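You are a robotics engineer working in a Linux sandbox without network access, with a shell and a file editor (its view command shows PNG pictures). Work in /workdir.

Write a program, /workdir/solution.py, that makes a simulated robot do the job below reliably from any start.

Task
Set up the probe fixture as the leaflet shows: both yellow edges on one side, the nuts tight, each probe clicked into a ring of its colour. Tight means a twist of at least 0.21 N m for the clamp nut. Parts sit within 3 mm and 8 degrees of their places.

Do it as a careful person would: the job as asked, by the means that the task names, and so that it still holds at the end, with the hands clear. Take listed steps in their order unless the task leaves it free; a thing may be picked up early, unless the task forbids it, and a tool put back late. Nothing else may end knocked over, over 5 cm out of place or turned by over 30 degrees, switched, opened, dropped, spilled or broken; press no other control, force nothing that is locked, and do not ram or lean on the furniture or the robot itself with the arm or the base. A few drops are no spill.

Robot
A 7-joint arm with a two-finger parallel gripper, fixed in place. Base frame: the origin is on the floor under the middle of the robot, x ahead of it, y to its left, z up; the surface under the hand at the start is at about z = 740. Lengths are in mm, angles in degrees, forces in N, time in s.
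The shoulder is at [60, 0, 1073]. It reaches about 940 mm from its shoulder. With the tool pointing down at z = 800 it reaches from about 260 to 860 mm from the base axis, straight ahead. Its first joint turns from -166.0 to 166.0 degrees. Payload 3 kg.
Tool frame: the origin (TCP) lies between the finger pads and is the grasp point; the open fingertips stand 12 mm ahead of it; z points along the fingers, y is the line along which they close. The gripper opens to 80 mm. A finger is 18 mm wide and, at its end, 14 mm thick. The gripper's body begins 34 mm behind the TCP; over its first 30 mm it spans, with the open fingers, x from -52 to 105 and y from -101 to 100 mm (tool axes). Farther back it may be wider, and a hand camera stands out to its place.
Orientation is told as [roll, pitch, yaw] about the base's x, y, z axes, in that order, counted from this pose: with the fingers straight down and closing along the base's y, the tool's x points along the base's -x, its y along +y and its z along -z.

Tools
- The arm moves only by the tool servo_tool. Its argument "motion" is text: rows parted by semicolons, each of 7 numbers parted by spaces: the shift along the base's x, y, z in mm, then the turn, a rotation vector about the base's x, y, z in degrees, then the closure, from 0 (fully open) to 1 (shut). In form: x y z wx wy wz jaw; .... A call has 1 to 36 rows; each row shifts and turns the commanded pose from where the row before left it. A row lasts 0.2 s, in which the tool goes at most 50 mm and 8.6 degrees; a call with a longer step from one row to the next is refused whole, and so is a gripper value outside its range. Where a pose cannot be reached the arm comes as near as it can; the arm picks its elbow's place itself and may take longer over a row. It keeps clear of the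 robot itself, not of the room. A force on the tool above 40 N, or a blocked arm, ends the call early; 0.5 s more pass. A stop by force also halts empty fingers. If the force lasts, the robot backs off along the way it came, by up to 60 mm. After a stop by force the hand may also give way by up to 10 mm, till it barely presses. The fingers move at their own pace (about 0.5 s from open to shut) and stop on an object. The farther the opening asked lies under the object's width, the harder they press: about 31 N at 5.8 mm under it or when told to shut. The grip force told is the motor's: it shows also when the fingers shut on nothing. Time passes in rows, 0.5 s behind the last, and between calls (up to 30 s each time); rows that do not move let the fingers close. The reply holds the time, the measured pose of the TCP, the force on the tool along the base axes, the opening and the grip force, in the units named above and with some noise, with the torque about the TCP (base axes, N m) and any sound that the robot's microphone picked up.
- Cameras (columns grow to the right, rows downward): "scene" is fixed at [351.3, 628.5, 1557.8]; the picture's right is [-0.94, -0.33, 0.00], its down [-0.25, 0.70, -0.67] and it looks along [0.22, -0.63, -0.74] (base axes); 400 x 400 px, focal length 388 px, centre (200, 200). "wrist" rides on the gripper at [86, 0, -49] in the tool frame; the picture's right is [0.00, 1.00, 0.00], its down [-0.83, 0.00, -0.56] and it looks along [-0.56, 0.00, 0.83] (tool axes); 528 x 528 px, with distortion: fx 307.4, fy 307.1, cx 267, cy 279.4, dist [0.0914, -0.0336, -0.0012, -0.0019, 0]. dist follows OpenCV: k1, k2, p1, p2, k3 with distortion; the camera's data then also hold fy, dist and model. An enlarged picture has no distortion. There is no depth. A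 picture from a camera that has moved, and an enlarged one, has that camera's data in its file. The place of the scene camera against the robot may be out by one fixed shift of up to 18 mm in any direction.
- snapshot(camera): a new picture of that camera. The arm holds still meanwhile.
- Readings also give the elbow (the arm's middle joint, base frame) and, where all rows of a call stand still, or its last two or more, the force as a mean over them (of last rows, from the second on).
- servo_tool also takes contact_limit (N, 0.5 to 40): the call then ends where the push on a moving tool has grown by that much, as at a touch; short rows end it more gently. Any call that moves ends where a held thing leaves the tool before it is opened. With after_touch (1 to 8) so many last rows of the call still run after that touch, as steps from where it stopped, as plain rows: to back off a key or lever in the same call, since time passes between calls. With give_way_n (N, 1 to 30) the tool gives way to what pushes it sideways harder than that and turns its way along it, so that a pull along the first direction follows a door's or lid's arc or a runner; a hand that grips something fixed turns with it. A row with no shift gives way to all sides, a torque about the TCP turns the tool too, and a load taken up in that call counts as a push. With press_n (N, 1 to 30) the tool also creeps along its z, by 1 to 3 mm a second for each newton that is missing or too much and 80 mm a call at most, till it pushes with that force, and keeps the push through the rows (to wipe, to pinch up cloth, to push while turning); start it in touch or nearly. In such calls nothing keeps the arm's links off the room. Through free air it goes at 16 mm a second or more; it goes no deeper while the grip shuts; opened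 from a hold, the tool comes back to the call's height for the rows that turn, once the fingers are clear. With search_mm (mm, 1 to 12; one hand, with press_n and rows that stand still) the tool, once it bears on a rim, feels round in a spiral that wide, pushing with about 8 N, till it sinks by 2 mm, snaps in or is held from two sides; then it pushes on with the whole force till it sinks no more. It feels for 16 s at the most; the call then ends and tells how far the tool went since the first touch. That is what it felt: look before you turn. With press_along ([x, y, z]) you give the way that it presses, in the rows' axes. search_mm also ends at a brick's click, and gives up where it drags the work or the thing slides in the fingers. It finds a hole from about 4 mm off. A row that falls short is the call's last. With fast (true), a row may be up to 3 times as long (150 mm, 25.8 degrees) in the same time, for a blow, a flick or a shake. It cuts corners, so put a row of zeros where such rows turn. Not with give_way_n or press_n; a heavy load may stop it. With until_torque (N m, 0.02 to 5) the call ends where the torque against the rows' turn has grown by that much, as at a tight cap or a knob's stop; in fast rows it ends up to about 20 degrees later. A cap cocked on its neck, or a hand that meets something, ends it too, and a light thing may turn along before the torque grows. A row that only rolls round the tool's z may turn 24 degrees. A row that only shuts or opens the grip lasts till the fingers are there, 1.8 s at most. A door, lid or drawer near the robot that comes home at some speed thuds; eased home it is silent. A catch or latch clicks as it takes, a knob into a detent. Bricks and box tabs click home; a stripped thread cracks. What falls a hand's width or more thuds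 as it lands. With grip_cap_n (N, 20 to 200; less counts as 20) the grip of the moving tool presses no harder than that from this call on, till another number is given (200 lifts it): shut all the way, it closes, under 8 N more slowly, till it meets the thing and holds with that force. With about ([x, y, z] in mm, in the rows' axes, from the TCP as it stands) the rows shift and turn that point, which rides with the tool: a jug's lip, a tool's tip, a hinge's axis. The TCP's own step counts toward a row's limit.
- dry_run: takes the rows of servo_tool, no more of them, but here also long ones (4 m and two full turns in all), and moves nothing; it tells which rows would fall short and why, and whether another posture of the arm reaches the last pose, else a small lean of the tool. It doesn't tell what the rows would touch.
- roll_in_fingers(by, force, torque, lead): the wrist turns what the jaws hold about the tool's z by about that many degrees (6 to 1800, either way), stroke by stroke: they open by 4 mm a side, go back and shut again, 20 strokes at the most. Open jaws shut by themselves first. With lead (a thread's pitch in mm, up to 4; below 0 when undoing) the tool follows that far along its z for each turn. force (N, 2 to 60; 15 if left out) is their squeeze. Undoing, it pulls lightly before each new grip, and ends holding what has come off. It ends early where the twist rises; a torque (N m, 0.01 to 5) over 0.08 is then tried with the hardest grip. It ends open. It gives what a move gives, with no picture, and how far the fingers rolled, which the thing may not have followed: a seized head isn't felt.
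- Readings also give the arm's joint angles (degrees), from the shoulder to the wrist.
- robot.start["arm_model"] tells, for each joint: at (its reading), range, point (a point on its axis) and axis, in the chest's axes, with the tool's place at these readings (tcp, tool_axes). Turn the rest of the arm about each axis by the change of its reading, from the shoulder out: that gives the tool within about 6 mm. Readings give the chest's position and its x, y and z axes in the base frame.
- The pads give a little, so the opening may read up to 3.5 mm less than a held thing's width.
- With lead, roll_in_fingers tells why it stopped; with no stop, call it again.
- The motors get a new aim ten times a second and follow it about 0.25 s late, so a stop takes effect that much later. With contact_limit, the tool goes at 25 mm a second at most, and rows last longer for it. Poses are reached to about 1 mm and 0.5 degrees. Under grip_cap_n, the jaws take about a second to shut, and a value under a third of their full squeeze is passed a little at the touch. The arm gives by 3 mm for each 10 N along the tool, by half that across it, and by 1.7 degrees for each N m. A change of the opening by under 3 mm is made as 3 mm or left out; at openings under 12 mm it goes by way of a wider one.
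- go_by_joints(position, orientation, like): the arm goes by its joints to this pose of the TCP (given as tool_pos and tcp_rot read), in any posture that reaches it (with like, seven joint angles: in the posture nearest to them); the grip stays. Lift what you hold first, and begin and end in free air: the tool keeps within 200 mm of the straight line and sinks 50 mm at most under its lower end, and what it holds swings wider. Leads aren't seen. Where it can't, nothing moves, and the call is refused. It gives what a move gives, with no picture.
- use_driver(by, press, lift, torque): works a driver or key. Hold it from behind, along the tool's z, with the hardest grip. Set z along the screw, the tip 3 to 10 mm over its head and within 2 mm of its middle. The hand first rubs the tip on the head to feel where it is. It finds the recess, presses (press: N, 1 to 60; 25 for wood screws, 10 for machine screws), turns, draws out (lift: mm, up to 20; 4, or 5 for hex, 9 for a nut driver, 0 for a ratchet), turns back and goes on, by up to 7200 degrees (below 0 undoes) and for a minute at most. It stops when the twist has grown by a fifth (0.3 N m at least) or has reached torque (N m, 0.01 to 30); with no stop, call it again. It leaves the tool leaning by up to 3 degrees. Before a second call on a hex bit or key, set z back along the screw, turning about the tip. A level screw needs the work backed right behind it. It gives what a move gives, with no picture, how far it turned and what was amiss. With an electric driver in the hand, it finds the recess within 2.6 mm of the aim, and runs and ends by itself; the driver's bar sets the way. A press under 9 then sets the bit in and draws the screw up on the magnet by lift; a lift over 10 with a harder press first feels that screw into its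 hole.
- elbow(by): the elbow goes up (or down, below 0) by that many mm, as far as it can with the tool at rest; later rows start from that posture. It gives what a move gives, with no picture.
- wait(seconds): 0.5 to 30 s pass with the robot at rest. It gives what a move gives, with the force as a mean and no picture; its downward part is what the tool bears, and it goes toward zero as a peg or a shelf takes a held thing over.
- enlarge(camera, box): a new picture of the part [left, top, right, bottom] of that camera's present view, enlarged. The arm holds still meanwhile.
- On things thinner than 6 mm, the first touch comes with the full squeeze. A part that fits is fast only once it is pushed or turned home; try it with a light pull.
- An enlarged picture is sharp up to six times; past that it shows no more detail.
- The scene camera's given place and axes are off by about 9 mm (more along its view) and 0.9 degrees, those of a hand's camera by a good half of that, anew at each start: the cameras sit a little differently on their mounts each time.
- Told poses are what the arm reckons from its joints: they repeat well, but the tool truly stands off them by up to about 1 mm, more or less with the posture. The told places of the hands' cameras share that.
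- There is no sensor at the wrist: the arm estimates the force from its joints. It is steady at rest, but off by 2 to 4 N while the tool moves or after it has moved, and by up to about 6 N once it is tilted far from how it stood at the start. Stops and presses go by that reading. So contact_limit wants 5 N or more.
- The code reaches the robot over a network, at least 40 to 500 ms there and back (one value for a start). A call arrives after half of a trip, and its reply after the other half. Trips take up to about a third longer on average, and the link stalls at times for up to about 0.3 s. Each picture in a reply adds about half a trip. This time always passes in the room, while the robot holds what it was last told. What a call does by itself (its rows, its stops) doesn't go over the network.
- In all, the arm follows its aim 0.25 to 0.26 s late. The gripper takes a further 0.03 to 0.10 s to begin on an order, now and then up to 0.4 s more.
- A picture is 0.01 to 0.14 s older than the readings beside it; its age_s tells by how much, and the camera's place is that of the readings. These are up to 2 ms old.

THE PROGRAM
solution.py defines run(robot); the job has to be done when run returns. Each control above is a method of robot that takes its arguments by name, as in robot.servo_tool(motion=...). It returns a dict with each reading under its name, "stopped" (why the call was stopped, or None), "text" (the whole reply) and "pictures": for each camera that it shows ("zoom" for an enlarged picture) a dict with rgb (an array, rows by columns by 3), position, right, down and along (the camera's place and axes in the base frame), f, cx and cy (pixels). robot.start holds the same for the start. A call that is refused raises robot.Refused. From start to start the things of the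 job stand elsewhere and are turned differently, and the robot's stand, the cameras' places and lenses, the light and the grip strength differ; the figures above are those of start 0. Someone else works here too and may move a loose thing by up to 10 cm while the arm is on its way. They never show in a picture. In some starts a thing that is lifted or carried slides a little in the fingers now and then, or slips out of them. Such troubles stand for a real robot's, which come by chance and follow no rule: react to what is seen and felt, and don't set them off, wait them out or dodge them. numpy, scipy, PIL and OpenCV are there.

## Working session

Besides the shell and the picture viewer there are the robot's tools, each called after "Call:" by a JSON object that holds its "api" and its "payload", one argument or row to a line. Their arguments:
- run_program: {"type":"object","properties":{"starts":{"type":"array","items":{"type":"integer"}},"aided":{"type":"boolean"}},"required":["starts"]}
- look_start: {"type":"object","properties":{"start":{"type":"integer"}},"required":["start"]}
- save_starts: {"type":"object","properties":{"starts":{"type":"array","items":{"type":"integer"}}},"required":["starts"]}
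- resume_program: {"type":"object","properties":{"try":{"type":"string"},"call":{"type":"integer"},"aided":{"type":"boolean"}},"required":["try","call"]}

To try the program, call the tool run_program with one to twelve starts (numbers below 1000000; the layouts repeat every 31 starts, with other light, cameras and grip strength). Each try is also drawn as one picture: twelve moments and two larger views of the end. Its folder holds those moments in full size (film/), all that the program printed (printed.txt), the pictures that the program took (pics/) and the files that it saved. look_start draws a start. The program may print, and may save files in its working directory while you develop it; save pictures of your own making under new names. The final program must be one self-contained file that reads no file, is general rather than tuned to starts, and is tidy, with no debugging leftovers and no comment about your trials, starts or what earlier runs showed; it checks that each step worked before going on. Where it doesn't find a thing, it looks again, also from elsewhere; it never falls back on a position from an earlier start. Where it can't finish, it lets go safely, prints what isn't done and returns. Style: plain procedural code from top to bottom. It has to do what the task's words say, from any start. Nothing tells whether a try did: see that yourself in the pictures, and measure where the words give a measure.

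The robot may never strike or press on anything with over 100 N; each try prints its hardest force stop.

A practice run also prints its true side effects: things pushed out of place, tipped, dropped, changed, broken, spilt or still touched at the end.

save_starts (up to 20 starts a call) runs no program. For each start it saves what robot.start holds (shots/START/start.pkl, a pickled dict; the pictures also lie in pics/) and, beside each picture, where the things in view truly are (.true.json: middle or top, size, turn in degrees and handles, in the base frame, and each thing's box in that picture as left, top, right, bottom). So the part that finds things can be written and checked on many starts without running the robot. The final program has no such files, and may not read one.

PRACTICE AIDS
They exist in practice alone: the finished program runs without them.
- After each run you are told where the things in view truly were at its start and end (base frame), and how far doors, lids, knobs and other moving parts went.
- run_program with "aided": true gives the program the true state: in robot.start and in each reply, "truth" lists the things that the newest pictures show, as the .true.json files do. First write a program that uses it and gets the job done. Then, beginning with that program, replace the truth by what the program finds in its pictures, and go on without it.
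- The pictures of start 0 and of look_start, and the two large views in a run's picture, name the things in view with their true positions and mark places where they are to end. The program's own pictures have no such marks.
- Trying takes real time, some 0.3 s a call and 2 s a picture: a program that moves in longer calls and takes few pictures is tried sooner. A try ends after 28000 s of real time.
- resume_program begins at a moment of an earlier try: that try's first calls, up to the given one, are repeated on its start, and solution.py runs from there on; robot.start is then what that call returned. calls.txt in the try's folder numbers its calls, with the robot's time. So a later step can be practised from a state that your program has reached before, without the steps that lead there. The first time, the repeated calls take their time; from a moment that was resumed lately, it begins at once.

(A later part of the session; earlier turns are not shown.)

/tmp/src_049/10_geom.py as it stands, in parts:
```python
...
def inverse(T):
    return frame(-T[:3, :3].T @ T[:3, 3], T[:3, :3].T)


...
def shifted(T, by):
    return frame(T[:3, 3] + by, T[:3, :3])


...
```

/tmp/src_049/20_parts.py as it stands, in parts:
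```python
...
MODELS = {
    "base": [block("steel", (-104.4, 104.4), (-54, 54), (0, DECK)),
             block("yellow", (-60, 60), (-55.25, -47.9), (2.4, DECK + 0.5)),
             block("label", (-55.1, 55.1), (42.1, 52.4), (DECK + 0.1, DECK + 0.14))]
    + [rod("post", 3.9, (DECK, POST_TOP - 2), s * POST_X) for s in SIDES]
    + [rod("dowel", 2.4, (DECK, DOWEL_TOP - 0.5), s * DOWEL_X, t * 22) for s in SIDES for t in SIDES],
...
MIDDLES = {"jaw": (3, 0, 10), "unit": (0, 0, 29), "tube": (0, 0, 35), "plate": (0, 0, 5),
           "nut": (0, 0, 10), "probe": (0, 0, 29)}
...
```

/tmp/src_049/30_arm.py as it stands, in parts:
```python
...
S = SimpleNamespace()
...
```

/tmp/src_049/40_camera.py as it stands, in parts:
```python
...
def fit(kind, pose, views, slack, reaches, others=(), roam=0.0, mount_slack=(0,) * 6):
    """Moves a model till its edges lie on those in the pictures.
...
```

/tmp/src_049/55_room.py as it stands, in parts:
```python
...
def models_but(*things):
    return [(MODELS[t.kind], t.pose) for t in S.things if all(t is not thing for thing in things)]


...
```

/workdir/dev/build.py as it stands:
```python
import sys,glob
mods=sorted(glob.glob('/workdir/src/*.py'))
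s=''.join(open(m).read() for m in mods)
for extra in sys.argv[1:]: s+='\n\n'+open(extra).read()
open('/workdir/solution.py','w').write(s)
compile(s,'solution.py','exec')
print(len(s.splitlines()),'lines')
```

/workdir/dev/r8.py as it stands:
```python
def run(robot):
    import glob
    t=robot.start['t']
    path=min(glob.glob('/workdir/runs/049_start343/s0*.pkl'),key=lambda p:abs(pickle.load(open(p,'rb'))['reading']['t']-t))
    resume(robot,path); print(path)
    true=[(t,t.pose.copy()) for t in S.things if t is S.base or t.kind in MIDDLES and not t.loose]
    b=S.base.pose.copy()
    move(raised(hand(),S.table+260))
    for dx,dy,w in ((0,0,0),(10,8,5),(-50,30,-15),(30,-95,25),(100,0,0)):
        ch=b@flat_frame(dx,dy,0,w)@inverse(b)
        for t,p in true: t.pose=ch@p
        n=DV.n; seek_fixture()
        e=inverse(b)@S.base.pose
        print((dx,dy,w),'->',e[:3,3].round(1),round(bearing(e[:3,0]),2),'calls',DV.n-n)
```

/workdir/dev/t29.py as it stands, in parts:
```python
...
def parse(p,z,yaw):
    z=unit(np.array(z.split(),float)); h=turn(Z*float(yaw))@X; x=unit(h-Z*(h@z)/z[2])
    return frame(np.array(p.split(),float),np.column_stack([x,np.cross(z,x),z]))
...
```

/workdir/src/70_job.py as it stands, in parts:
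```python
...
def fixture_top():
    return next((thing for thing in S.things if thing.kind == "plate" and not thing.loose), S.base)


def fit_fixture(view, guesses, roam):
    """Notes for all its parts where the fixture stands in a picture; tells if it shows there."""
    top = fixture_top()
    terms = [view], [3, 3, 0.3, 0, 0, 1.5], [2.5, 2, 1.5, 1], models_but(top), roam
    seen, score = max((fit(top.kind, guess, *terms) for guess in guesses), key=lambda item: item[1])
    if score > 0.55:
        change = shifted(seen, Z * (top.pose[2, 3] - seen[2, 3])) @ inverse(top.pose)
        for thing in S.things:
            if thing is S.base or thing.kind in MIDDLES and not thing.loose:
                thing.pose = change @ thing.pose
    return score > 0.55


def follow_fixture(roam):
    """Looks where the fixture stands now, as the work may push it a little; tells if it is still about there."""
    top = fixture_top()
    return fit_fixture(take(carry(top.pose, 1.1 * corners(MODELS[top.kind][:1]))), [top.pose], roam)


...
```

```bash
cd /workdir && cat runs/050_start343/log.txt | cut -c1-150; ls runs/050_start343
```

```text
[123]  fit confirm base 0.8 d [-0.05  0.27  0.05] w [0. 0. 0.]
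[127]  fit confirm base 0.33 d [-12.77   6.17  -0.05] w [ 0.  0. -1.]
[130]  fit confirm base 0.25 d [-5.04  6.29 -0.05] w [ 0.   0.  -0.7]
[130]  fit confirm base 0.77 d [ 0.22  3.86 -0.04] w [0.  0.  1.1]
[130]  fit confirm base 0.4 d [ 0.14 -2.65 -0.01] w [ 0.   0.  -2.1]
[130]  fit confirm base 0.42 d [ 0.05  1.76 -0.02] w [0.  0.  1.3]
[130]  fit confirm base 0.32 d [-1.99  0.09  0.02] w [0.  0.  2.9]
[134]  fit confirm base 0.8 d [0.11 0.33 0.07] w [ 0.   0.  -0.1]
[138]  fit confirm base 0.1 d [-12.1   -3.1    0.02] w [ 0.   0.  -1.5]
[141]  fit confirm base 0.1 d [-4.92  0.61 -0.01] w [ 0.   0.  -2.1]
[141]  fit confirm base 0.69 d [-1.17  0.5  -0.08] w [0.  0.  0.1]
[141]  fit confirm base 0.35 d [-1.15  6.   -0.05] w [ 0.   0.  -0.1]
[141]  fit confirm base 0.31 d [-0.96  0.68  0.02] w [ 0.   0.  -0.6]
[141]  fit confirm base 0.25 d [-0.84 -4.42  0.02] w [ 0.   0.  -0.7]
[145]  fit confirm base 0.8 d [0.49 0.64 0.08] w [ 0.   0.  -0.1]
[149]  fit confirm base 0.06 d [-2.84  1.73 -0.02] w [0.  0.  1.4]
[152]  fit confirm base 0.06 d [1.41 1.93 0.  ] w [ 0.   0.  -0.1]
[152]  fit confirm base 0.53 d [1.57 2.34 0.18] w [ 0.   0.  -0.9]
[152]  fit confirm base 0.17 d [ 2.17 -4.57  0.1 ] w [0.  0.  0.1]
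[152]  fit confirm base 0.26 d [ 1.63 -4.42  0.09] w [0.  0.  2.1]
[152]  fit confirm base 0.15 d [ 4.01 -3.06  0.02] w [0. 0. 0.]
[156]  fit confirm base 0.15 d [ 7.65 19.21 -0.09] w [0.  0.  0.9]
[159]  fit confirm base 0.27 d [-0.4  -1.05  0.01] w [0.  0.  0.5]
[159]  fit confirm base 0.74 d [-0.27 -2.42  0.03] w [ 0.  0. -0.]
[159]  fit confirm base 0.49 d [-0.31 -2.95 -0.  ] w [0.  0.  0.7]
[159]  fit confirm base 0.43 d [-0.22 -1.01  0.03] w [ 0.   0.  -0.1]
[159]  fit confirm base 0.52 d [-0.12  1.78 -0.  ] w [ 0.   0.  -0.8]
[163]  fit confirm base 0.83 d [-0.25  0.8   0.03] w [0. 0. 0.]
calls.txt
film
film.png
log.txt
o123_confirm.jpg
o127_confirm.jpg
o130_confirm.jpg
o134_confirm.jpg
o138_confirm.jpg
o141_confirm.jpg
o145_confirm.jpg
o149_confirm.jpg
o152_confirm.jpg
o156_confirm.jpg
o159_confirm.jpg
o163_confirm.jpg
pics
printed.txt
solution.py
v0122.pkl
v0123.pkl
v0126.pkl
v0127.pkl
v0130.pkl
v0133.pkl
v0134.pkl
v0137.pkl
v0138.pkl
v0141.pkl
v0144.pkl
v0145.pkl
v0148.pkl
v0149.pkl
v0152.pkl
v0155.pkl
v0156.pkl
v0159.pkl
v0162.pkl
v0163.pkl
```

```bash
cd /workdir && python - <<'EOF'
s=open('src/70_job.py').read()
a=s.index('def fit_fixture'); b=s.index('def follow_fixture')
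s=s[:a]+'''def fit_fixture(view, guesses, roam):
    """Notes for all its parts where the fixture stands in a picture; tells if it shows there."""
    def fitted(guess):
        others = [(MODELS[part.kind], guess @ inverse(top.pose) @ part.pose) for part in parts if part is not top]
        others += models_but(*parts)
        return fit(top.kind, guess, [view], [3, 3, 0.3, 0, 0, 1.5], [2.5, 2, 1.5, 1], others, roam)

    top, parts = fixture_top(), [t for t in S.things if t is S.base or t.kind in MIDDLES and not t.loose]
    seen, score = max(map(fitted, guesses), key=lambda item: item[1])
    if score > 0.55:
        change = shifted(seen, Z * (top.pose[2, 3] - seen[2, 3])) @ inverse(top.pose)
        for part in parts:
            part.pose = change @ part.pose
    return score > 0.55


'''+s[b:]
open('src/70_job.py','w').write(s)
EOF
awk 'length>120{print FILENAME": "FNR}' src/*.py; python dev/build.py dev/log.py dev/r8.py
```

```text
2088 lines
```

Call:
{"api": "resume_program", "payload": {
  "try": "049_start343",
  "call": 118,
  "aided": true
}}

```text
start 343: the program ran to its end; ended at 286 s after 49 calls; force stops 0; side effects: none; picture: runs/052_start343/film.png
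truly, at the start (base frame, mm): nest jaw middle [531.0, 438.0, 758.0], turned 120.0 degrees; spacer tube middle [810.0, 369.0, 775.0], turned -169.0 degrees; nest jaw middle [481.0, 350.0, 750.0], turned 135.0 degrees; spacer tube middle [694.0, 429.0, 783.0], turned -24.0 degrees; master unit middle [620.0, 344.0, 777.0], turned 171.0 degrees; probe plate middle [755.0, 385.0, 765.0], turned -90.0 degrees; clamp nut middle [762.0, -211.0, 756.0], turned 23.0 degrees; clamp nut middle [776.0, -333.0, 756.0], turned -178.0 degrees; brown probe middle [545.0, -209.0, 754.0], turned -23.0 degrees; black probe middle [580.0, -126.0, 754.0], turned -67.0 degrees; grey probe middle [660.0, -274.0, 754.0], turned -55.0 degrees; brown probe middle [594.0, -271.0, 754.0], turned 39.0 degrees; black probe middle [754.0, -277.0, 754.0], turned 64.0 degrees; grey probe middle [602.0, -226.0, 754.0], turned 77.0 degrees; red probe middle [553.0, -246.0, 754.0], turned -20.0 degrees; blue probe middle [544.0, -325.0, 754.0], turned -47.0 degrees
truly, at the end (base frame, mm): nest jaw middle [620.0, 28.0, 764.0], turned -90.0 degrees; spacer tube middle [810.0, 369.0, 775.0], turned -169.0 degrees; nest jaw middle [620.0, 123.0, 764.0], turned 90.0 degrees; spacer tube middle [694.0, 429.0, 783.0], turned -24.0 degrees; master unit middle [621.0, 75.0, 783.0], turned -90.0 degrees; probe plate middle [755.0, 385.0, 765.0], turned -90.0 degrees; clamp nut middle [762.0, -211.0, 756.0], turned 23.0 degrees; clamp nut middle [776.0, -333.0, 756.0], turned -178.0 degrees; brown probe middle [545.0, -209.0, 754.0], turned -23.0 degrees; black probe middle [580.0, -126.0, 754.0], turned -67.0 degrees; grey probe middle [660.0, -274.0, 754.0], turned -55.0 degrees; brown probe middle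 [594.0, -271.0, 754.0], turned 39.0 degrees; black probe middle [754.0, -277.0, 754.0], turned 64.0 degrees; grey probe middle [602.0, -226.0, 754.0], turned 77.0 degrees; red probe middle [553.0, -246.0, 754.0], turned -20.0 degrees; blue probe middle [544.0, -325.0, 754.0], turned -47.0 degrees
/workdir/runs/049_start343/s0118.pkl
(0, 0, 0) -> [-0.3  0.1  0. ] -0.01 calls 4
(10, 8, 5) -> [-0.3 -0.3  0. ] 0.01 calls 11
(-50, 30, -15) -> [-0.  -0.2  0. ] 0.01 calls 11
(30, -95, 25) -> [ 0.2 -0.3  0. ] 0.01 calls 11
(100, 0, 0) -> [-0.1 -0.1  0. ] 0.0 calls 11
```

```bash
cd /workdir && python dev/build.py && (python -m pyflakes solution.py 2>&1 | head; true) && python - <<'EOF'
import ast,re
src=open('solution.py').read(); tree=ast.parse(src)
names=[n.name for n in tree.body if isinstance(n,(ast.FunctionDef,ast.ClassDef))]
for n in tree.body:
    if isinstance(n,ast.Assign):
        for t in n.targets:
            names+=[e.id for e in ast.walk(t) if isinstance(e,ast.Name)]
print('unused:',[n for n in names if len(re.findall(r'\b'+n+r'\b',src))<2])
print('dups:',[n for n in set(names) if names.count(n)>1])
print([l for l in src.split('\n') if re.search(r'print\(|open\(|truth|pickle|debug|TODO',l)])
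print([l for l in src.split('\n') if '#' in l])
EOF
cp solution.py /tmp/final_v1.py; cp -r src dev/src_053; sed -n 1,22p solution.py
```

```text
1976 lines
python3.13: No module named pyflakes
unused: []
dups: []
['        print(f"Not done: {\', \'.join(todo)}; {trouble}.")']
['# ---------------------------------------------------------------- geometry', '# ---------------------------------------------------------------- solids', '# ---------------------------------------------------------------- the things of the job', '# Each has its origin in the middle of its foot and its z upward, as it stands in the fixture.', "# The base's x runs from left to right and its yellow edge is at -y.", '# ---------------------------------------------------------------- the arm', '# ---------------------------------------------------------------- the hand camera', '# ---------------------------------------------------------------- fitting models to pictures', '# ---------------------------------------------------------------- spotting things in a picture', "# Colours are told against the table's own: (warmth, greenness, log brightness) and their spreads.", '# ---------------------------------------------------------------- keeping clear of things', '# ---------------------------------------------------------------- finding the things', '# kind, which of its directions is up, level and depth of the edges seen from above, step and span of yaw, grain', '# ---------------------------------------------------------------- choosing grasps', '# The directions that are up as a thing lies on the table, by how many more times it has to be put down.', '# ---------------------------------------------------------------- picking and placing', '# How far above its seat a thing first meets what guides it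 there.']
"""Sets up the probe fixture as its leaflet shows."""

import re
from collections import Counter, namedtuple
from functools import lru_cache
from itertools import product
from types import SimpleNamespace

import cv2
import numpy as np
from scipy.spatial.distance import cdist
from scipy.spatial.transform import Rotation

# ---------------------------------------------------------------- geometry

X, Y, Z = np.eye(3)
DOWN = np.diag([-1.0, 1.0, -1.0])


def unit(v):
    v = np.asarray(v, float)
    return v / (np.linalg.norm(v, axis=-1, keepdims=True) + 1e-12)
```

Call:
{"api": "run_program", "payload": {
  "starts": [527,530,533,536,539,542,545,548,551,554,557,529]
}}

```text
start 527: the program ran to its end; ended at 1649 s after 760 calls; force stops 0; side effects: none; picture: runs/053_start527/film.png
truly, at the start (base frame, mm): nest jaw middle [602.0, 363.0, 758.0], turned -69.0 degrees; spacer tube middle [794.0, 156.0, 775.0], turned 150.0 degrees; nest jaw middle [476.0, 248.0, 750.0], turned 28.0 degrees; spacer tube middle [512.0, 393.0, 775.0], turned 112.0 degrees; master unit middle [631.0, 218.0, 777.0], turned 1.0 degrees; probe plate middle [767.0, 297.0, 765.0], turned -87.0 degrees; clamp nut middle [731.0, -201.0, 753.0], turned 25.0 degrees; clamp nut middle [671.0, -239.0, 756.0], turned 159.0 degrees; brown probe middle [598.0, -314.0, 754.0], turned -33.0 degrees; black probe middle [563.0, -189.0, 746.0], turned -43.0 degrees; grey probe middle [543.0, -389.0, 754.0], turned 94.0 degrees; brown probe middle [560.0, -355.0, 754.0], turned -14.0 degrees; black probe middle [783.0, -394.0, 754.0], turned 52.0 degrees; grey probe middle [606.0, -414.0, 754.0], turned -1.0 degrees; red probe middle [665.0, -317.0, 754.0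], turned -43.0 degrees; blue probe middle [565.0, -290.0, 754.0], turned 84.0 degrees
truly, at the end (base frame, mm): nest jaw middle [620.0, 22.0, 764.0], turned 90.0 degrees; spacer tube middle [619.0, -111.0, 789.0], turned -145.0 degrees; nest jaw middle [620.0, -73.0, 764.0], turned -90.0 degrees; spacer tube middle [619.0, 60.0, 789.0], turned 141.0 degrees; master unit middle [620.0, -26.0, 783.0], turned -90.0 degrees; probe plate middle [620.0, -26.0, 829.0], turned -90.0 degrees; clamp nut middle [620.0, -111.0, 842.0], turned -10.0 degrees; clamp nut middle [620.0, 61.0, 842.0], turned 151.0 degrees; brown probe middle [603.0, 7.0, 837.0], turned -120.0 degrees; black probe middle [621.0, 7.0, 837.0], turned -150.0 degrees; grey probe middle [638.0, -59.0, 837.0], turned -45.0 degrees; brown probe middle [603.0, -59.0, 837.0], turned -86.0 degrees; black probe middle [620.0, -59.0, 837.0], turned -165.0 degrees; grey probe middle [639.0, 7.0, 837.0], turned 16.0 degrees; red probe middle [606.0, -26.0, 837.0], turned -15.0 degrees; blue probe middle [635.0, -26.0, 837.0], turned -105.0 degrees

start 530: the program ran to its end; ended at 1648 s after 729 calls; force stops 0; side effects: none; picture: runs/053_start530/film.png
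truly, at the start (base frame, mm): nest jaw middle [576.0, 419.0, 758.0], turned -90.0 degrees; spacer tube middle [767.0, 81.0, 775.0], turned -127.0 degrees; nest jaw middle [498.0, 300.0, 755.0], turned 140.0 degrees; spacer tube middle [663.0, 417.0, 783.0], turned -106.0 degrees; master unit middle [640.0, 248.0, 777.0], turned -35.0 degrees; probe plate middle [752.0, 348.0, 765.0], turned -87.0 degrees; clamp nut middle [721.0, -155.0, 749.0], turned -80.0 degrees; clamp nut middle [749.0, -247.0, 756.0], turned 131.0 degrees; brown probe middle [573.0, -275.0, 754.0], turned 53.0 degrees; black probe middle [462.0, -130.0, 746.0], turned 159.0 degrees; grey probe middle [637.0, -271.0, 754.0], turned 66.0 degrees; brown probe middle [620.0, -302.0, 754.0], turned 121.0 degrees; black probe middle [684.0, -231.0, 754.0], turned 98.0 degrees; grey probe middle [497.0, -388.0, 746.0], turned 158.0 degrees; red probe middle [598.0, -358.0, 754.0], turned 1.0 degrees; blue probe middle [645.0, -337.0, 754.0], turned 124.0 degrees
truly, at the end (base frame, mm): nest jaw middle [619.0, 73.0, 764.0], turned 90.0 degrees; spacer tube middle [620.0, -61.0, 789.0], turned -97.0 degrees; nest jaw middle [619.0, -22.0, 764.0], turned -90.0 degrees; spacer tube middle [618.0, 112.0, 789.0], turned -54.0 degrees; master unit middle [619.0, 25.0, 783.0], turned -90.0 degrees; probe plate middle [619.0, 25.0, 829.0], turned -90.0 degrees; clamp nut middle [619.0, -60.0, 842.0], turned 74.0 degrees; clamp nut middle [619.0, 112.0, 842.0], turned -127.0 degrees; brown probe middle [601.0, -8.0, 837.0], turned -150.0 degrees; black probe middle [619.0, 58.0, 837.0], turned -101.0 degrees; grey probe middle [637.0, 58.0, 837.0], turned -30.0 degrees; brown probe middle [601.0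, 58.0, 837.0], turned -120.0 degrees; black probe middle [619.0, -8.0, 837.0], turned -165.0 degrees; grey probe middle [637.0, -8.0, 837.0], turned -75.0 degrees; red probe middle [605.0, 25.0, 837.0], turned -16.0 degrees; blue probe middle [633.0, 25.0, 837.0], turned 15.0 degrees

start 533: the program ran to its end; ended at 1516 s after 700 calls; force stops 0; side effects: none; picture: runs/053_start533/film.png
truly, at the start (base frame, mm): nest jaw middle [569.0, 290.0, 758.0], turned -60.0 degrees; spacer tube middle [665.0, 320.0, 783.0], turned 90.0 degrees; nest jaw middle [511.0, 200.0, 756.0], turned 176.0 degrees; spacer tube middle [672.0, 234.0, 783.0], turned 126.0 degrees; master unit middle [670.0, 130.0, 777.0], turned -104.0 degrees; probe plate middle [755.0, 235.0, 765.0], turned -90.0 degrees; clamp nut middle [800.0, -244.0, 748.0], turned 92.0 degrees; clamp nut middle [688.0, -325.0, 756.0], turned 64.0 degrees; brown probe middle [564.0, -406.0, 754.0], turned 102.0 degrees; black probe middle [621.0, -317.0, 754.0], turned 17.0 degrees; grey probe middle [602.0, -425.0, 754.0], turned 127.0 degrees; brown probe middle [617.0, -353.0, 754.0], turned 119.0 degrees; black probe middle [695.0, -461.0, 754.0], turned 48.0 degrees; grey probe middle [675.0, -419.0, 754.0], turned 5.0 degrees; red probe middle [608.0, -475.0, 754.0], turned 55.0 degrees; blue probe middle [554.0, -477.0, 754.0], turned 78.0 degrees
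truly, at the end (base frame, mm): nest jaw middle [620.0, -28.0, 764.0], turned 90.0 degrees; spacer tube middle [620.0, -162.0, 789.0], turned 175.0 degrees; nest jaw middle [620.0, -123.0, 764.0], turned -90.0 degrees; spacer tube middle [620.0, 10.0, 789.0], turned 172.0 degrees; master unit middle [620.0, -76.0, 783.0], turned -90.0 degrees; probe plate middle [620.0, -76.0, 829.0], turned -90.0 degrees; clamp nut middle [620.0, -161.0, 842.0], turned 155.0 degrees; clamp nut middle [620.0, 11.0, 842.0], turned 123.0 degrees; brown probe middle [602.0, -109.0, 837.0], turned -166.0 degrees; black probe middle [620.0, -109.0, 837.0], turned -165.0 degrees; grey probe middle [638.0, -109.0, 837.0], turned -14.0 degrees; brown probe middle [602.0, -43.0, 837.0], turned -165.0 degrees; black probe middle [620.0, -43.0, 837.0], turned -164.0 degrees; grey probe middle [638.0, -43.0, 837.0], turned 0.0 degrees; red probe middle [606.0, -76.0, 837.0], turned -14.0 degrees; blue probe middle [634.0, -76.0, 837.0], turned -15.0 degrees

start 536: the program ran to its end; ended at 1802 s after 821 calls; force stops 0; side effects: none; picture: runs/053_start536/film.png
truly, at the start (base frame, mm): nest jaw middle [705.0, -119.0, 758.0], turned -138.0 degrees; spacer tube middle [839.0, -183.0, 775.0], turned 31.0 degrees; nest jaw middle [603.0, -120.0, 757.0], turned 24.0 degrees; spacer tube middle [874.0, -271.0, 775.0], turned 127.0 degrees; master unit middle [654.0, -237.0, 777.0], turned -139.0 degrees; probe plate middle [771.0, -297.0, 765.0], turned -135.0 degrees; clamp nut middle [295.0, -827.0, 756.0], turned 145.0 degrees; clamp nut middle [333.0, -673.0, 756.0], turned -62.0 degrees; brown probe middle [206.0, -671.0, 754.0], turned 144.0 degrees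; black probe middle [267.0, -494.0, 749.0], turned 53.0 degrees; grey probe middle [215.0, -632.0, 754.0], turned -87.0 degrees; brown probe middle [172.0, -710.0, 754.0], turned -16.0 degrees; black probe middle [360.0, -720.0, 754.0], turned -35.0 degrees; grey probe middle [245.0, -604.0, 754.0], turned 11.0 degrees; red probe middle [222.0, -712.0, 754.0], turned 72.0 degrees; blue probe middle [152.0, -616.0, 754.0], turned -64.0 degrees
truly, at the end (base frame, mm): nest jaw middle [490.0, -387.0, 764.0], turned 45.0 degrees; spacer tube middle [516.0, -360.0, 789.0], turned 17.0 degrees; nest jaw middle [423.0, -454.0, 764.0], turned -135.0 degrees; spacer tube middle [395.0, -482.0, 789.0], turned -127.0 degrees; master unit middle [457.0, -421.0, 783.0], turned -135.0 degrees; probe plate middle [455.0, -420.0, 829.0], turned -135.0 degrees; clamp nut middle [516.0, -359.0, 842.0], turned -113.0 degrees; clamp nut middle [395.0, -482.0, 842.0], turned -26.0 degrees; brown probe middle [465.0, -384.0, 837.0], turned 164.0 degrees; black probe middle [478.0, -397.0, 837.0], turned -119.0 degrees; grey probe middle [491.0, -410.0, 837.0], turned -78.0 degrees; brown probe middle [419.0, -431.0, 837.0], turned 165.0 degrees; black probe middle [432.0, -444.0, 837.0], turned -166.0 degrees; grey probe middle [444.0, -457.0, 837.0], turned -105.0 degrees; red probe middle [445.0, -411.0, 837.0], turned -30.0 degrees; blue probe middle [465.0, -430.0, 837.0], turned -30.0 degrees

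start 539: the program ran to its end; ended at 1682 s after 811 calls; force stops 0; side effects: none; picture: runs/053_start539/film.png
truly, at the start (base frame, mm): nest jaw middle [57.0, 733.0, 757.0], turned -39.0 degrees; spacer tube middle [163.0, 840.0, 783.0], turned 138.0 degrees; nest jaw middle [163.0, 729.0, 758.0], turned -39.0 degrees; spacer tube middle [207.0, 836.0, 783.0], turned 32.0 degrees; master unit middle [247.0, 699.0, 777.0], turned 46.0 degrees; probe plate middle [286.0, 851.0, 765.0], turned -42.0 degrees; clamp nut middle [799.0, 284.0, 749.0], turned 142.0 degrees; clamp nut middle [659.0, 528.0, 753.0], turned -136.0 degrees; brown probe middle [662.0, 342.0, 754.0], turned -7.0 degrees; black probe middle [390.0, 272.0, 746.0], turned 159.0 degrees; grey probe middle [695.0, 272.0, 754.0], turned 108.0 degrees; brown probe middle [648.0, 218.0, 754.0], turned 145.0 degrees; black probe middle [633.0, 400.0, 754.0], turned 75.0 degrees; grey probe middle [619.0, 303.0, 754.0], turned 129.0 degrees; red probe middle [681.0, 248.0, 754.0], turned 36.0 degrees; blue probe middle [629.0, 234.0, 754.0], turned 86.0 degrees
truly, at the end (base frame, mm): nest jaw middle [454.0, 493.0, 764.0], turned -45.0 degrees; spacer tube middle [482.0, 466.0, 789.0], turned 139.0 degrees; nest jaw middle [388.0, 561.0, 764.0], turned 135.0 degrees; spacer tube middle [361.0, 588.0, 789.0], turned -133.0 degrees; master unit middle [420.0, 527.0, 783.0], turned -45.0 degrees; probe plate middle [421.0, 527.0, 829.0], turned -45.0 degrees; clamp nut middle [360.0, 588.0, 842.0], turned -137.0 degrees; clamp nut middle [481.0, 466.0, 842.0], turned -169.0 degrees; brown probe middle [385.0, 537.0, 837.0], turned -75.0 degrees; black probe middle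 [398.0, 550.0, 837.0], turned -90.0 degrees; grey probe middle [411.0, 563.0, 837.0], turned -29.0 degrees; brown probe middle [432.0, 490.0, 837.0], turned -74.0 degrees; black probe middle [444.0, 503.0, 837.0], turned -89.0 degrees; grey probe middle [457.0, 516.0, 837.0], turned 15.0 degrees; red probe middle [411.0, 517.0, 837.0], turned -150.0 degrees; blue probe middle [431.0, 536.0, 837.0], turned -14.0 degrees

start 542: the program ran to its end; ended at 1792 s after 771 calls; force stops 0; side effects: none; picture: runs/053_start542/film.png
truly, at the start (base frame, mm): nest jaw middle [558.0, 374.0, 758.0], turned -16.0 degrees; spacer tube middle [744.0, 443.0, 748.0], turned 178.0 degrees; nest jaw middle [593.0, 295.0, 758.0], turned -87.0 degrees; spacer tube middle [657.0, 302.0, 783.0], turned 134.0 degrees; master unit middle [657.0, 211.0, 777.0], turned -96.0 degrees; probe plate middle [766.0, 285.0, 765.0], turned -90.0 degrees; clamp nut middle [785.0, -466.0, 751.0], turned 5.0 degrees; clamp nut middle [721.0, -262.0, 756.0], turned -46.0 degrees; brown probe middle [579.0, -346.0, 754.0], turned 93.0 degrees; black probe middle [474.0, -172.0, 746.0], turned 24.0 degrees; grey probe middle [556.0, -313.0, 754.0], turned -34.0 degrees; brown probe middle [548.0, -372.0, 754.0], turned 59.0 degrees; black probe middle [676.0, -360.0, 754.0], turned 15.0 degrees; grey probe middle [638.0, -391.0, 754.0], turned 103.0 degrees; red probe middle [602.0, -320.0, 754.0], turned 36.0 degrees; blue probe middle [454.0, -432.0, 746.0], turned -42.0 degrees
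truly, at the end (base frame, mm): nest jaw middle [619.0, -72.0, 764.0], turned -90.0 degrees; spacer tube middle [619.0, -110.0, 789.0], turned -22.0 degrees; nest jaw middle [619.0, 24.0, 764.0], turned 91.0 degrees; spacer tube middle [618.0, 61.0, 789.0], turned 114.0 degrees; master unit middle [620.0, -24.0, 783.0], turned -90.0 degrees; probe plate middle [619.0, -24.0, 829.0], turned -90.0 degrees; clamp nut middle [619.0, 62.0, 842.0], turned 158.0 degrees; clamp nut middle [619.0, -110.0, 842.0], turned -79.0 degrees; brown probe middle [601.0, 9.0, 837.0], turned -152.0 degrees; black probe middle [619.0, 9.0, 837.0], turned -123.0 degrees; grey probe middle [637.0, 9.0, 837.0], turned 30.0 degrees; brown probe middle [601.0, -57.0, 837.0], turned -164.0 degrees; black probe middle [619.0, -57.0, 837.0], turned -139.0 degrees; grey probe middle [637.0, -57.0, 837.0], turned -46.0 degrees; red probe middle [605.0, -24.0, 837.0], turned -14.0 degrees; blue probe middle [633.0, -24.0, 837.0], turned -41.0 degrees

start 545: the program ran to its end; ended at 1820 s after 880 calls; force stops 0; side effects: none; picture: runs/053_start545/film.png
truly, at the start (base frame, mm): nest jaw middle [200.0, 675.0, 758.0], turned -41.0 degrees; spacer tube middle [132.0, 718.0, 775.0], turned 59.0 degrees; nest jaw middle [224.0, 565.0, 755.0], turned -130.0 degrees; spacer tube middle [226.0, 737.0, 783.0], turned -71.0 degrees; master unit middle [333.0, 655.0, 777.0], turned 30.0 degrees; probe plate middle [369.0, 762.0, 765.0], turned -38.0 degrees; clamp nut middle [730.0, 400.0, 756.0], turned 96.0 degrees; clamp nut middle [811.0, 220.0, 756.0], turned -170.0 degrees; brown probe middle [764.0, 156.0, 754.0], turned 26.0 degrees; black probe middle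 [566.0, 234.0, 749.0], turned 137.0 degrees; grey probe middle [709.0, 162.0, 754.0], turned 105.0 degrees; brown probe middle [740.0, 127.0, 754.0], turned 67.0 degrees; black probe middle [857.0, 307.0, 754.0], turned 83.0 degrees; grey probe middle [761.0, 257.0, 754.0], turned 114.0 degrees; red probe middle [721.0, 288.0, 754.0], turned 84.0 degrees; blue probe middle [790.0, 174.0, 754.0], turned 102.0 degrees
truly, at the end (base frame, mm): nest jaw middle [525.0, 422.0, 764.0], turned -45.0 degrees; spacer tube middle [552.0, 394.0, 789.0], turned 7.0 degrees; nest jaw middle [458.0, 489.0, 764.0], turned 134.0 degrees; spacer tube middle [431.0, 516.0, 789.0], turned 20.0 degrees; master unit middle [491.0, 455.0, 783.0], turned 135.0 degrees; probe plate middle [491.0, 455.0, 829.0], turned -45.0 degrees; clamp nut middle [552.0, 394.0, 842.0], turned -19.0 degrees; clamp nut middle [431.0, 516.0, 842.0], turned -113.0 degrees; brown probe middle [455.0, 466.0, 837.0], turned -75.0 degrees; black probe middle [515.0, 432.0, 837.0], turned -32.0 degrees; grey probe middle [527.0, 445.0, 837.0], turned -45.0 degrees; brown probe middle [502.0, 419.0, 837.0], turned 14.0 degrees; black probe middle [468.0, 479.0, 837.0], turned -120.0 degrees; grey probe middle [481.0, 492.0, 837.0], turned 0.0 degrees; red probe middle [481.0, 446.0, 837.0], turned -121.0 degrees; blue probe middle [501.0, 465.0, 837.0], turned -13.0 degrees

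start 548: the program ran to its end; ended at 1944 s after 925 calls; force stops 1, the hardest at 40 N; side effects: none; picture: runs/053_start548/film.png
truly, at the start (base frame, mm): nest jaw middle [496.0, 482.0, 754.0], turned -131.0 degrees; spacer tube middle [843.0, 322.0, 748.0], turned -83.0 degrees; nest jaw middle [511.0, 356.0, 757.0], turned -53.0 degrees; spacer tube middle [697.0, 437.0, 783.0], turned -64.0 degrees; master unit middle [637.0, 291.0, 777.0], turned -58.0 degrees; probe plate middle [755.0, 385.0, 765.0], turned -90.0 degrees; clamp nut middle [758.0, -222.0, 756.0], turned 1.0 degrees; clamp nut middle [745.0, -366.0, 751.0], turned 173.0 degrees; brown probe middle [675.0, -210.0, 754.0], turned 88.0 degrees; black probe middle [532.0, -67.0, 746.0], turned -93.0 degrees; grey probe middle [611.0, -235.0, 754.0], turned 4.0 degrees; brown probe middle [559.0, -328.0, 754.0], turned 70.0 degrees; black probe middle [719.0, -146.0, 754.0], turned -8.0 degrees; grey probe middle [630.0, -347.0, 754.0], turned -67.0 degrees; red probe middle [609.0, -270.0, 754.0], turned 138.0 degrees; blue probe middle [637.0, -290.0, 754.0], turned 55.0 degrees
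truly, at the end (base frame, mm): nest jaw middle [619.0, 124.0, 764.0], turned 90.0 degrees; spacer tube middle [619.0, -10.0, 789.0], turned -142.0 degrees; nest jaw middle [619.0, 28.0, 764.0], turned -90.0 degrees; spacer tube middle [619.0, 161.0, 789.0], turned 11.0 degrees; master unit middle [619.0, 77.0, 783.0], turned 90.0 degrees; probe plate middle [619.0, 75.0, 829.0], turned -90.0 degrees; clamp nut middle [619.0, 162.0, 842.0], turned 56.0 degrees; clamp nut middle [619.0, -10.0, 842.0], turned 13.0 degrees; brown probe middle [601.0, 108.0, 837.0], turned -152.0 degrees; black probe middle [619.0, 108.0, 837.0], turned -156.0 degrees; grey probe middle [637.0, 42.0, 837.0], turned 0.0 degrees; brown probe middle [601.0, 42.0, 837.0], turned -150.0 degrees; black probe middle [619.0, 42.0, 837.0], turned -121.0 degrees; grey probe middle [637.0, 108.0, 837.0], turned 105.0 degrees; red probe middle [605.0, 75.0, 837.0], turned 14.0 degrees; blue probe middle [633.0, 75.0, 837.0], turned 165.0 degrees

start 551: the program ran to its end; ended at 1628 s after 723 calls; force stops 0; side effects: none; picture: runs/053_start551/film.png
truly, at the start (base frame, mm): nest jaw middle [570.0, 279.0, 758.0], turned 92.0 degrees; spacer tube middle [650.0, 390.0, 783.0], turned -31.0 degrees; nest jaw middle [472.0, 370.0, 750.0], turned 43.0 degrees; spacer tube middle [654.0, 276.0, 783.0], turned -165.0 degrees; master unit middle [615.0, 213.0, 777.0], turned -2.0 degrees; probe plate middle [755.0, 285.0, 765.0], turned -90.0 degrees; clamp nut middle [794.0, -415.0, 756.0], turned 127.0 degrees; clamp nut middle [786.0, -217.0, 756.0], turned -30.0 degrees; black probe middle [534.0, -248.0, 754.0], turned 107.0 degrees; grey probe middle [562.0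, -406.0, 754.0], turned 92.0 degrees; black probe middle [665.0, -437.0, 754.0], turned -16.0 degrees; red probe middle [668.0, -368.0, 754.0], turned 71.0 degrees; blue probe middle [640.0, -333.0, 754.0], turned 92.0 degrees; fixture base middle [620.0, -25.0, 794.0], turned -90.0 degrees
truly, at the end (base frame, mm): nest jaw middle [620.0, 23.0, 764.0], turned 90.0 degrees; spacer tube middle [620.0, 61.0, 789.0], turned -20.0 degrees; nest jaw middle [620.0, -72.0, 764.0], turned -90.0 degrees; spacer tube middle [620.0, -111.0, 789.0], turned 90.0 degrees; master unit middle [620.0, -24.0, 783.0], turned 90.0 degrees; probe plate middle [620.0, -24.0, 829.0], turned -90.0 degrees; clamp nut middle [619.0, 61.0, 842.0], turned -116.0 degrees; clamp nut middle [620.0, -111.0, 842.0], turned -25.0 degrees; brown probe middle [602.0, 9.0, 837.0], turned -116.0 degrees; black probe middle [620.0, 9.0, 837.0], turned -120.0 degrees; grey probe middle [638.0, 9.0, 837.0], turned -47.0 degrees; brown probe middle [602.0, -57.0, 837.0], turned -113.0 degrees; black probe middle [620.0, -57.0, 837.0], turned -165.0 degrees; grey probe middle [638.0, -57.0, 837.0], turned -45.0 degrees; red probe middle [606.0, -24.0, 837.0], turned -15.0 degrees; blue probe middle [634.0, -24.0, 838.0], turned 15.0 degrees

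start 554: the program ran to its end; ended at 1760 s after 734 calls; force stops 0; side effects: none; picture: runs/053_start554/film.png
truly, at the start (base frame, mm): nest jaw middle [125.0, 644.0, 754.0], turned 159.0 degrees; spacer tube middle [319.0, 738.0, 783.0], turned 165.0 degrees; nest jaw middle [197.0, 595.0, 755.0], turned -137.0 degrees; spacer tube middle [175.0, 739.0, 783.0], turned -177.0 degrees; master unit middle [348.0, 656.0, 777.0], turned -173.0 degrees; probe plate middle [368.0, 770.0, 765.0], turned -47.0 degrees; clamp nut middle [791.0, 363.0, 756.0], turned 4.0 degrees; clamp nut middle [675.0, 370.0, 756.0], turned -86.0 degrees; brown probe middle [765.0, 163.0, 754.0], turned 153.0 degrees; black probe middle [591.0, 209.0, 746.0], turned 141.0 degrees; grey probe middle [708.0, 192.0, 754.0], turned 155.0 degrees; black probe middle [715.0, 80.0, 746.0], turned -152.0 degrees; red probe middle [715.0, 136.0, 754.0], turned 59.0 degrees; blue probe middle [749.0, 189.0, 754.0], turned 22.0 degrees
truly, at the end (base frame, mm): nest jaw middle [458.0, 489.0, 764.0], turned 135.0 degrees; spacer tube middle [431.0, 516.0, 789.0], turned 179.0 degrees; nest jaw middle [525.0, 422.0, 764.0], turned -45.0 degrees; spacer tube middle [552.0, 395.0, 789.0], turned -87.0 degrees; master unit middle [492.0, 455.0, 783.0], turned -45.0 degrees; probe plate middle [491.0, 456.0, 829.0], turned -45.0 degrees; clamp nut middle [430.0, 516.0, 842.0], turned 51.0 degrees; clamp nut middle [552.0, 395.0, 842.0], turned 152.0 degrees; brown probe middle [502.0, 420.0, 837.0], turned -120.0 degrees; black probe middle [468.0, 479.0, 837.0], turned -124.0 degrees; grey probe middle [527.0, 446.0, 837.0], turned -14.0 degrees; brown probe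 middle [455.0, 466.0, 837.0], turned -62.0 degrees; black probe middle [515.0, 433.0, 837.0], turned -89.0 degrees; grey probe middle [480.0, 492.0, 837.0], turned 0.0 degrees; red probe middle [481.0, 446.0, 837.0], turned -175.0 degrees; blue probe middle [501.0, 466.0, 837.0], turned -15.0 degrees

start 557: the program ran to its end; ended at 1911 s after 745 calls; force stops 0; side effects: none; picture: runs/053_start557/film.png
truly, at the start (base frame, mm): nest jaw middle [481.0, 236.0, 750.0], turned 169.0 degrees; spacer tube middle [658.0, 234.0, 783.0], turned -160.0 degrees; nest jaw middle [500.0, 143.0, 755.0], turned 161.0 degrees; spacer tube middle [648.0, 175.0, 783.0], turned -119.0 degrees; master unit middle [625.0, 103.0, 777.0], turned -12.0 degrees; probe plate middle [755.0, 185.0, 765.0], turned -90.0 degrees; clamp nut middle [741.0, -532.0, 756.0], turned -161.0 degrees; clamp nut middle [683.0, -348.0, 756.0], turned 77.0 degrees; brown probe middle [643.0, -476.0, 754.0], turned 97.0 degrees; black probe middle [508.0, -292.0, 746.0], turned -145.0 degrees; grey probe middle [593.0, -421.0, 754.0], turned 1.0 degrees; brown probe middle [554.0, -526.0, 754.0], turned -35.0 degrees; black probe middle [485.0, -563.0, 746.0], turned -98.0 degrees; grey probe middle [639.0, -420.0, 754.0], turned 76.0 degrees; red probe middle [542.0, -492.0, 754.0], turned 106.0 degrees; blue probe middle [604.0, -512.0, 754.0], turned 119.0 degrees
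truly, at the end (base frame, mm): nest jaw middle [619.0, -173.0, 764.0], turned -90.0 degrees; spacer tube middle [620.0, -39.0, 789.0], turned 125.0 degrees; nest jaw middle [620.0, -78.0, 764.0], turned 89.0 degrees; spacer tube middle [618.0, -211.0, 789.0], turned -103.0 degrees; master unit middle [620.0, -126.0, 783.0], turned 89.0 degrees; probe plate middle [620.0, -126.0, 829.0], turned -90.0 degrees; clamp nut middle [619.0, -211.0, 842.0], turned -70.0 degrees; clamp nut middle [620.0, -39.0, 842.0], turned -179.0 degrees; brown probe middle [602.0, -159.0, 837.0], turned 178.0 degrees; black probe middle [620.0, -93.0, 837.0], turned 180.0 degrees; grey probe middle [638.0, -93.0, 837.0], turned -29.0 degrees; brown probe middle [602.0, -93.0, 837.0], turned -151.0 degrees; black probe middle [620.0, -159.0, 837.0], turned -105.0 degrees; grey probe middle [638.0, -159.0, 837.0], turned -45.0 degrees; red probe middle [606.0, -126.0, 837.0], turned 165.0 degrees; blue probe middle [634.0, -126.0, 837.0], turned -17.0 degrees

start 529: the program ran to its end; ended at 1686 s after 657 calls; force stops 0; side effects: none; picture: runs/053_start529/film.png
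truly, at the start (base frame, mm): nest jaw middle [532.0, 438.0, 758.0], turned 120.0 degrees; spacer tube middle [810.0, 369.0, 775.0], turned -169.0 degrees; nest jaw middle [481.0, 350.0, 750.0], turned 135.0 degrees; master unit middle [620.0, 344.0, 777.0], turned 170.0 degrees; probe plate middle [755.0, 385.0, 765.0], turned -90.0 degrees; clamp nut middle [762.0, -211.0, 756.0], turned 23.0 degrees; clamp nut middle [776.0, -333.0, 756.0], turned -178.0 degrees; brown probe middle [545.0, -209.0, 754.0], turned -23.0 degrees; black probe middle [580.0, -126.0, 754.0], turned -68.0 degrees; grey probe middle [660.0, -274.0, 754.0], turned -55.0 degrees; brown probe middle [594.0, -272.0, 754.0], turned 39.0 degrees; black probe middle [754.0, -278.0, 754.0], turned 64.0 degrees; grey probe middle [602.0, -227.0, 754.0], turned 77.0 degrees; red probe middle [552.0, -246.0, 754.0], turned -20.0 degrees; blue probe middle [544.0, -326.0, 754.0], turned -47.0 degrees; fixture base middle [620.0, 75.0, 794.0], turned -90.0 degrees
truly, at the end (base frame, mm): nest jaw middle [620.0, 27.0, 764.0], turned -90.0 degrees; spacer tube middle [620.0, -10.0, 789.0], turned -49.0 degrees; nest jaw middle [620.0, 123.0, 764.0], turned 90.0 degrees; spacer tube middle [620.0, 161.0, 789.0], turned 20.0 degrees; master unit middle [620.0, 76.0, 783.0], turned -90.0 degrees; probe plate middle [619.0, 75.0, 829.0], turned -90.0 degrees; clamp nut middle [620.0, -11.0, 842.0], turned 127.0 degrees; clamp nut middle [619.0, 161.0, 842.0], turned -127.0 degrees; brown probe middle [601.0, 42.0, 838.0], turned -149.0 degrees; black probe middle [619.0, 42.0, 837.0], turned -121.0 degrees; grey probe middle [637.0, 108.0, 837.0], turned 15.0 degrees; brown probe middle [601.0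, 108.0, 837.0], turned -150.0 degrees; black probe middle [619.0, 108.0, 837.0], turned -120.0 degrees; grey probe middle [637.0, 42.0, 837.0], turned -30.0 degrees; red probe middle [605.0, 75.0, 837.0], turned -15.0 degrees; blue probe middle [633.0, 75.0, 837.0], turned -14.0 degrees
```

```bash
cd /workdir; for d in runs/053_*; do echo "$d: [$(cat $d/printed.txt)]"; done; ls runs/053_start548 runs/053_start548/film; ls runs/053_start548/pics | wc -l; ls runs/053_start548/pics | tail -4; head -3 runs/053_start548/calls.txt; df -h /workdir | tail -1
```

```text
runs/053_start527: []
runs/053_start529: []
runs/053_start530: []
runs/053_start533: []
runs/053_start536: []
runs/053_start539: []
runs/053_start542: []
runs/053_start545: []
runs/053_start548: []
runs/053_start551: []
runs/053_start554: []
runs/053_start557: []
runs/053_start548:
calls.txt
film
film.png
pics
printed.txt
solution.py

runs/053_start548/film:
00_0s.png
01_52s.png
02_103s.png
03_172s.png
04_254s.png
05_377s.png
06_577s.png
07_902s.png
08_1206s.png
09_1491s.png
10_1743s.png
11_1944s.png
410
981_zoom.json
981_zoom.png
982_zoom.json
982_zoom.png
1 0.1 s dry_run
2 2.9 s servo_tool
3 3.0 s enlarge
/dev/vda        252G   13G   69G  16% /
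```

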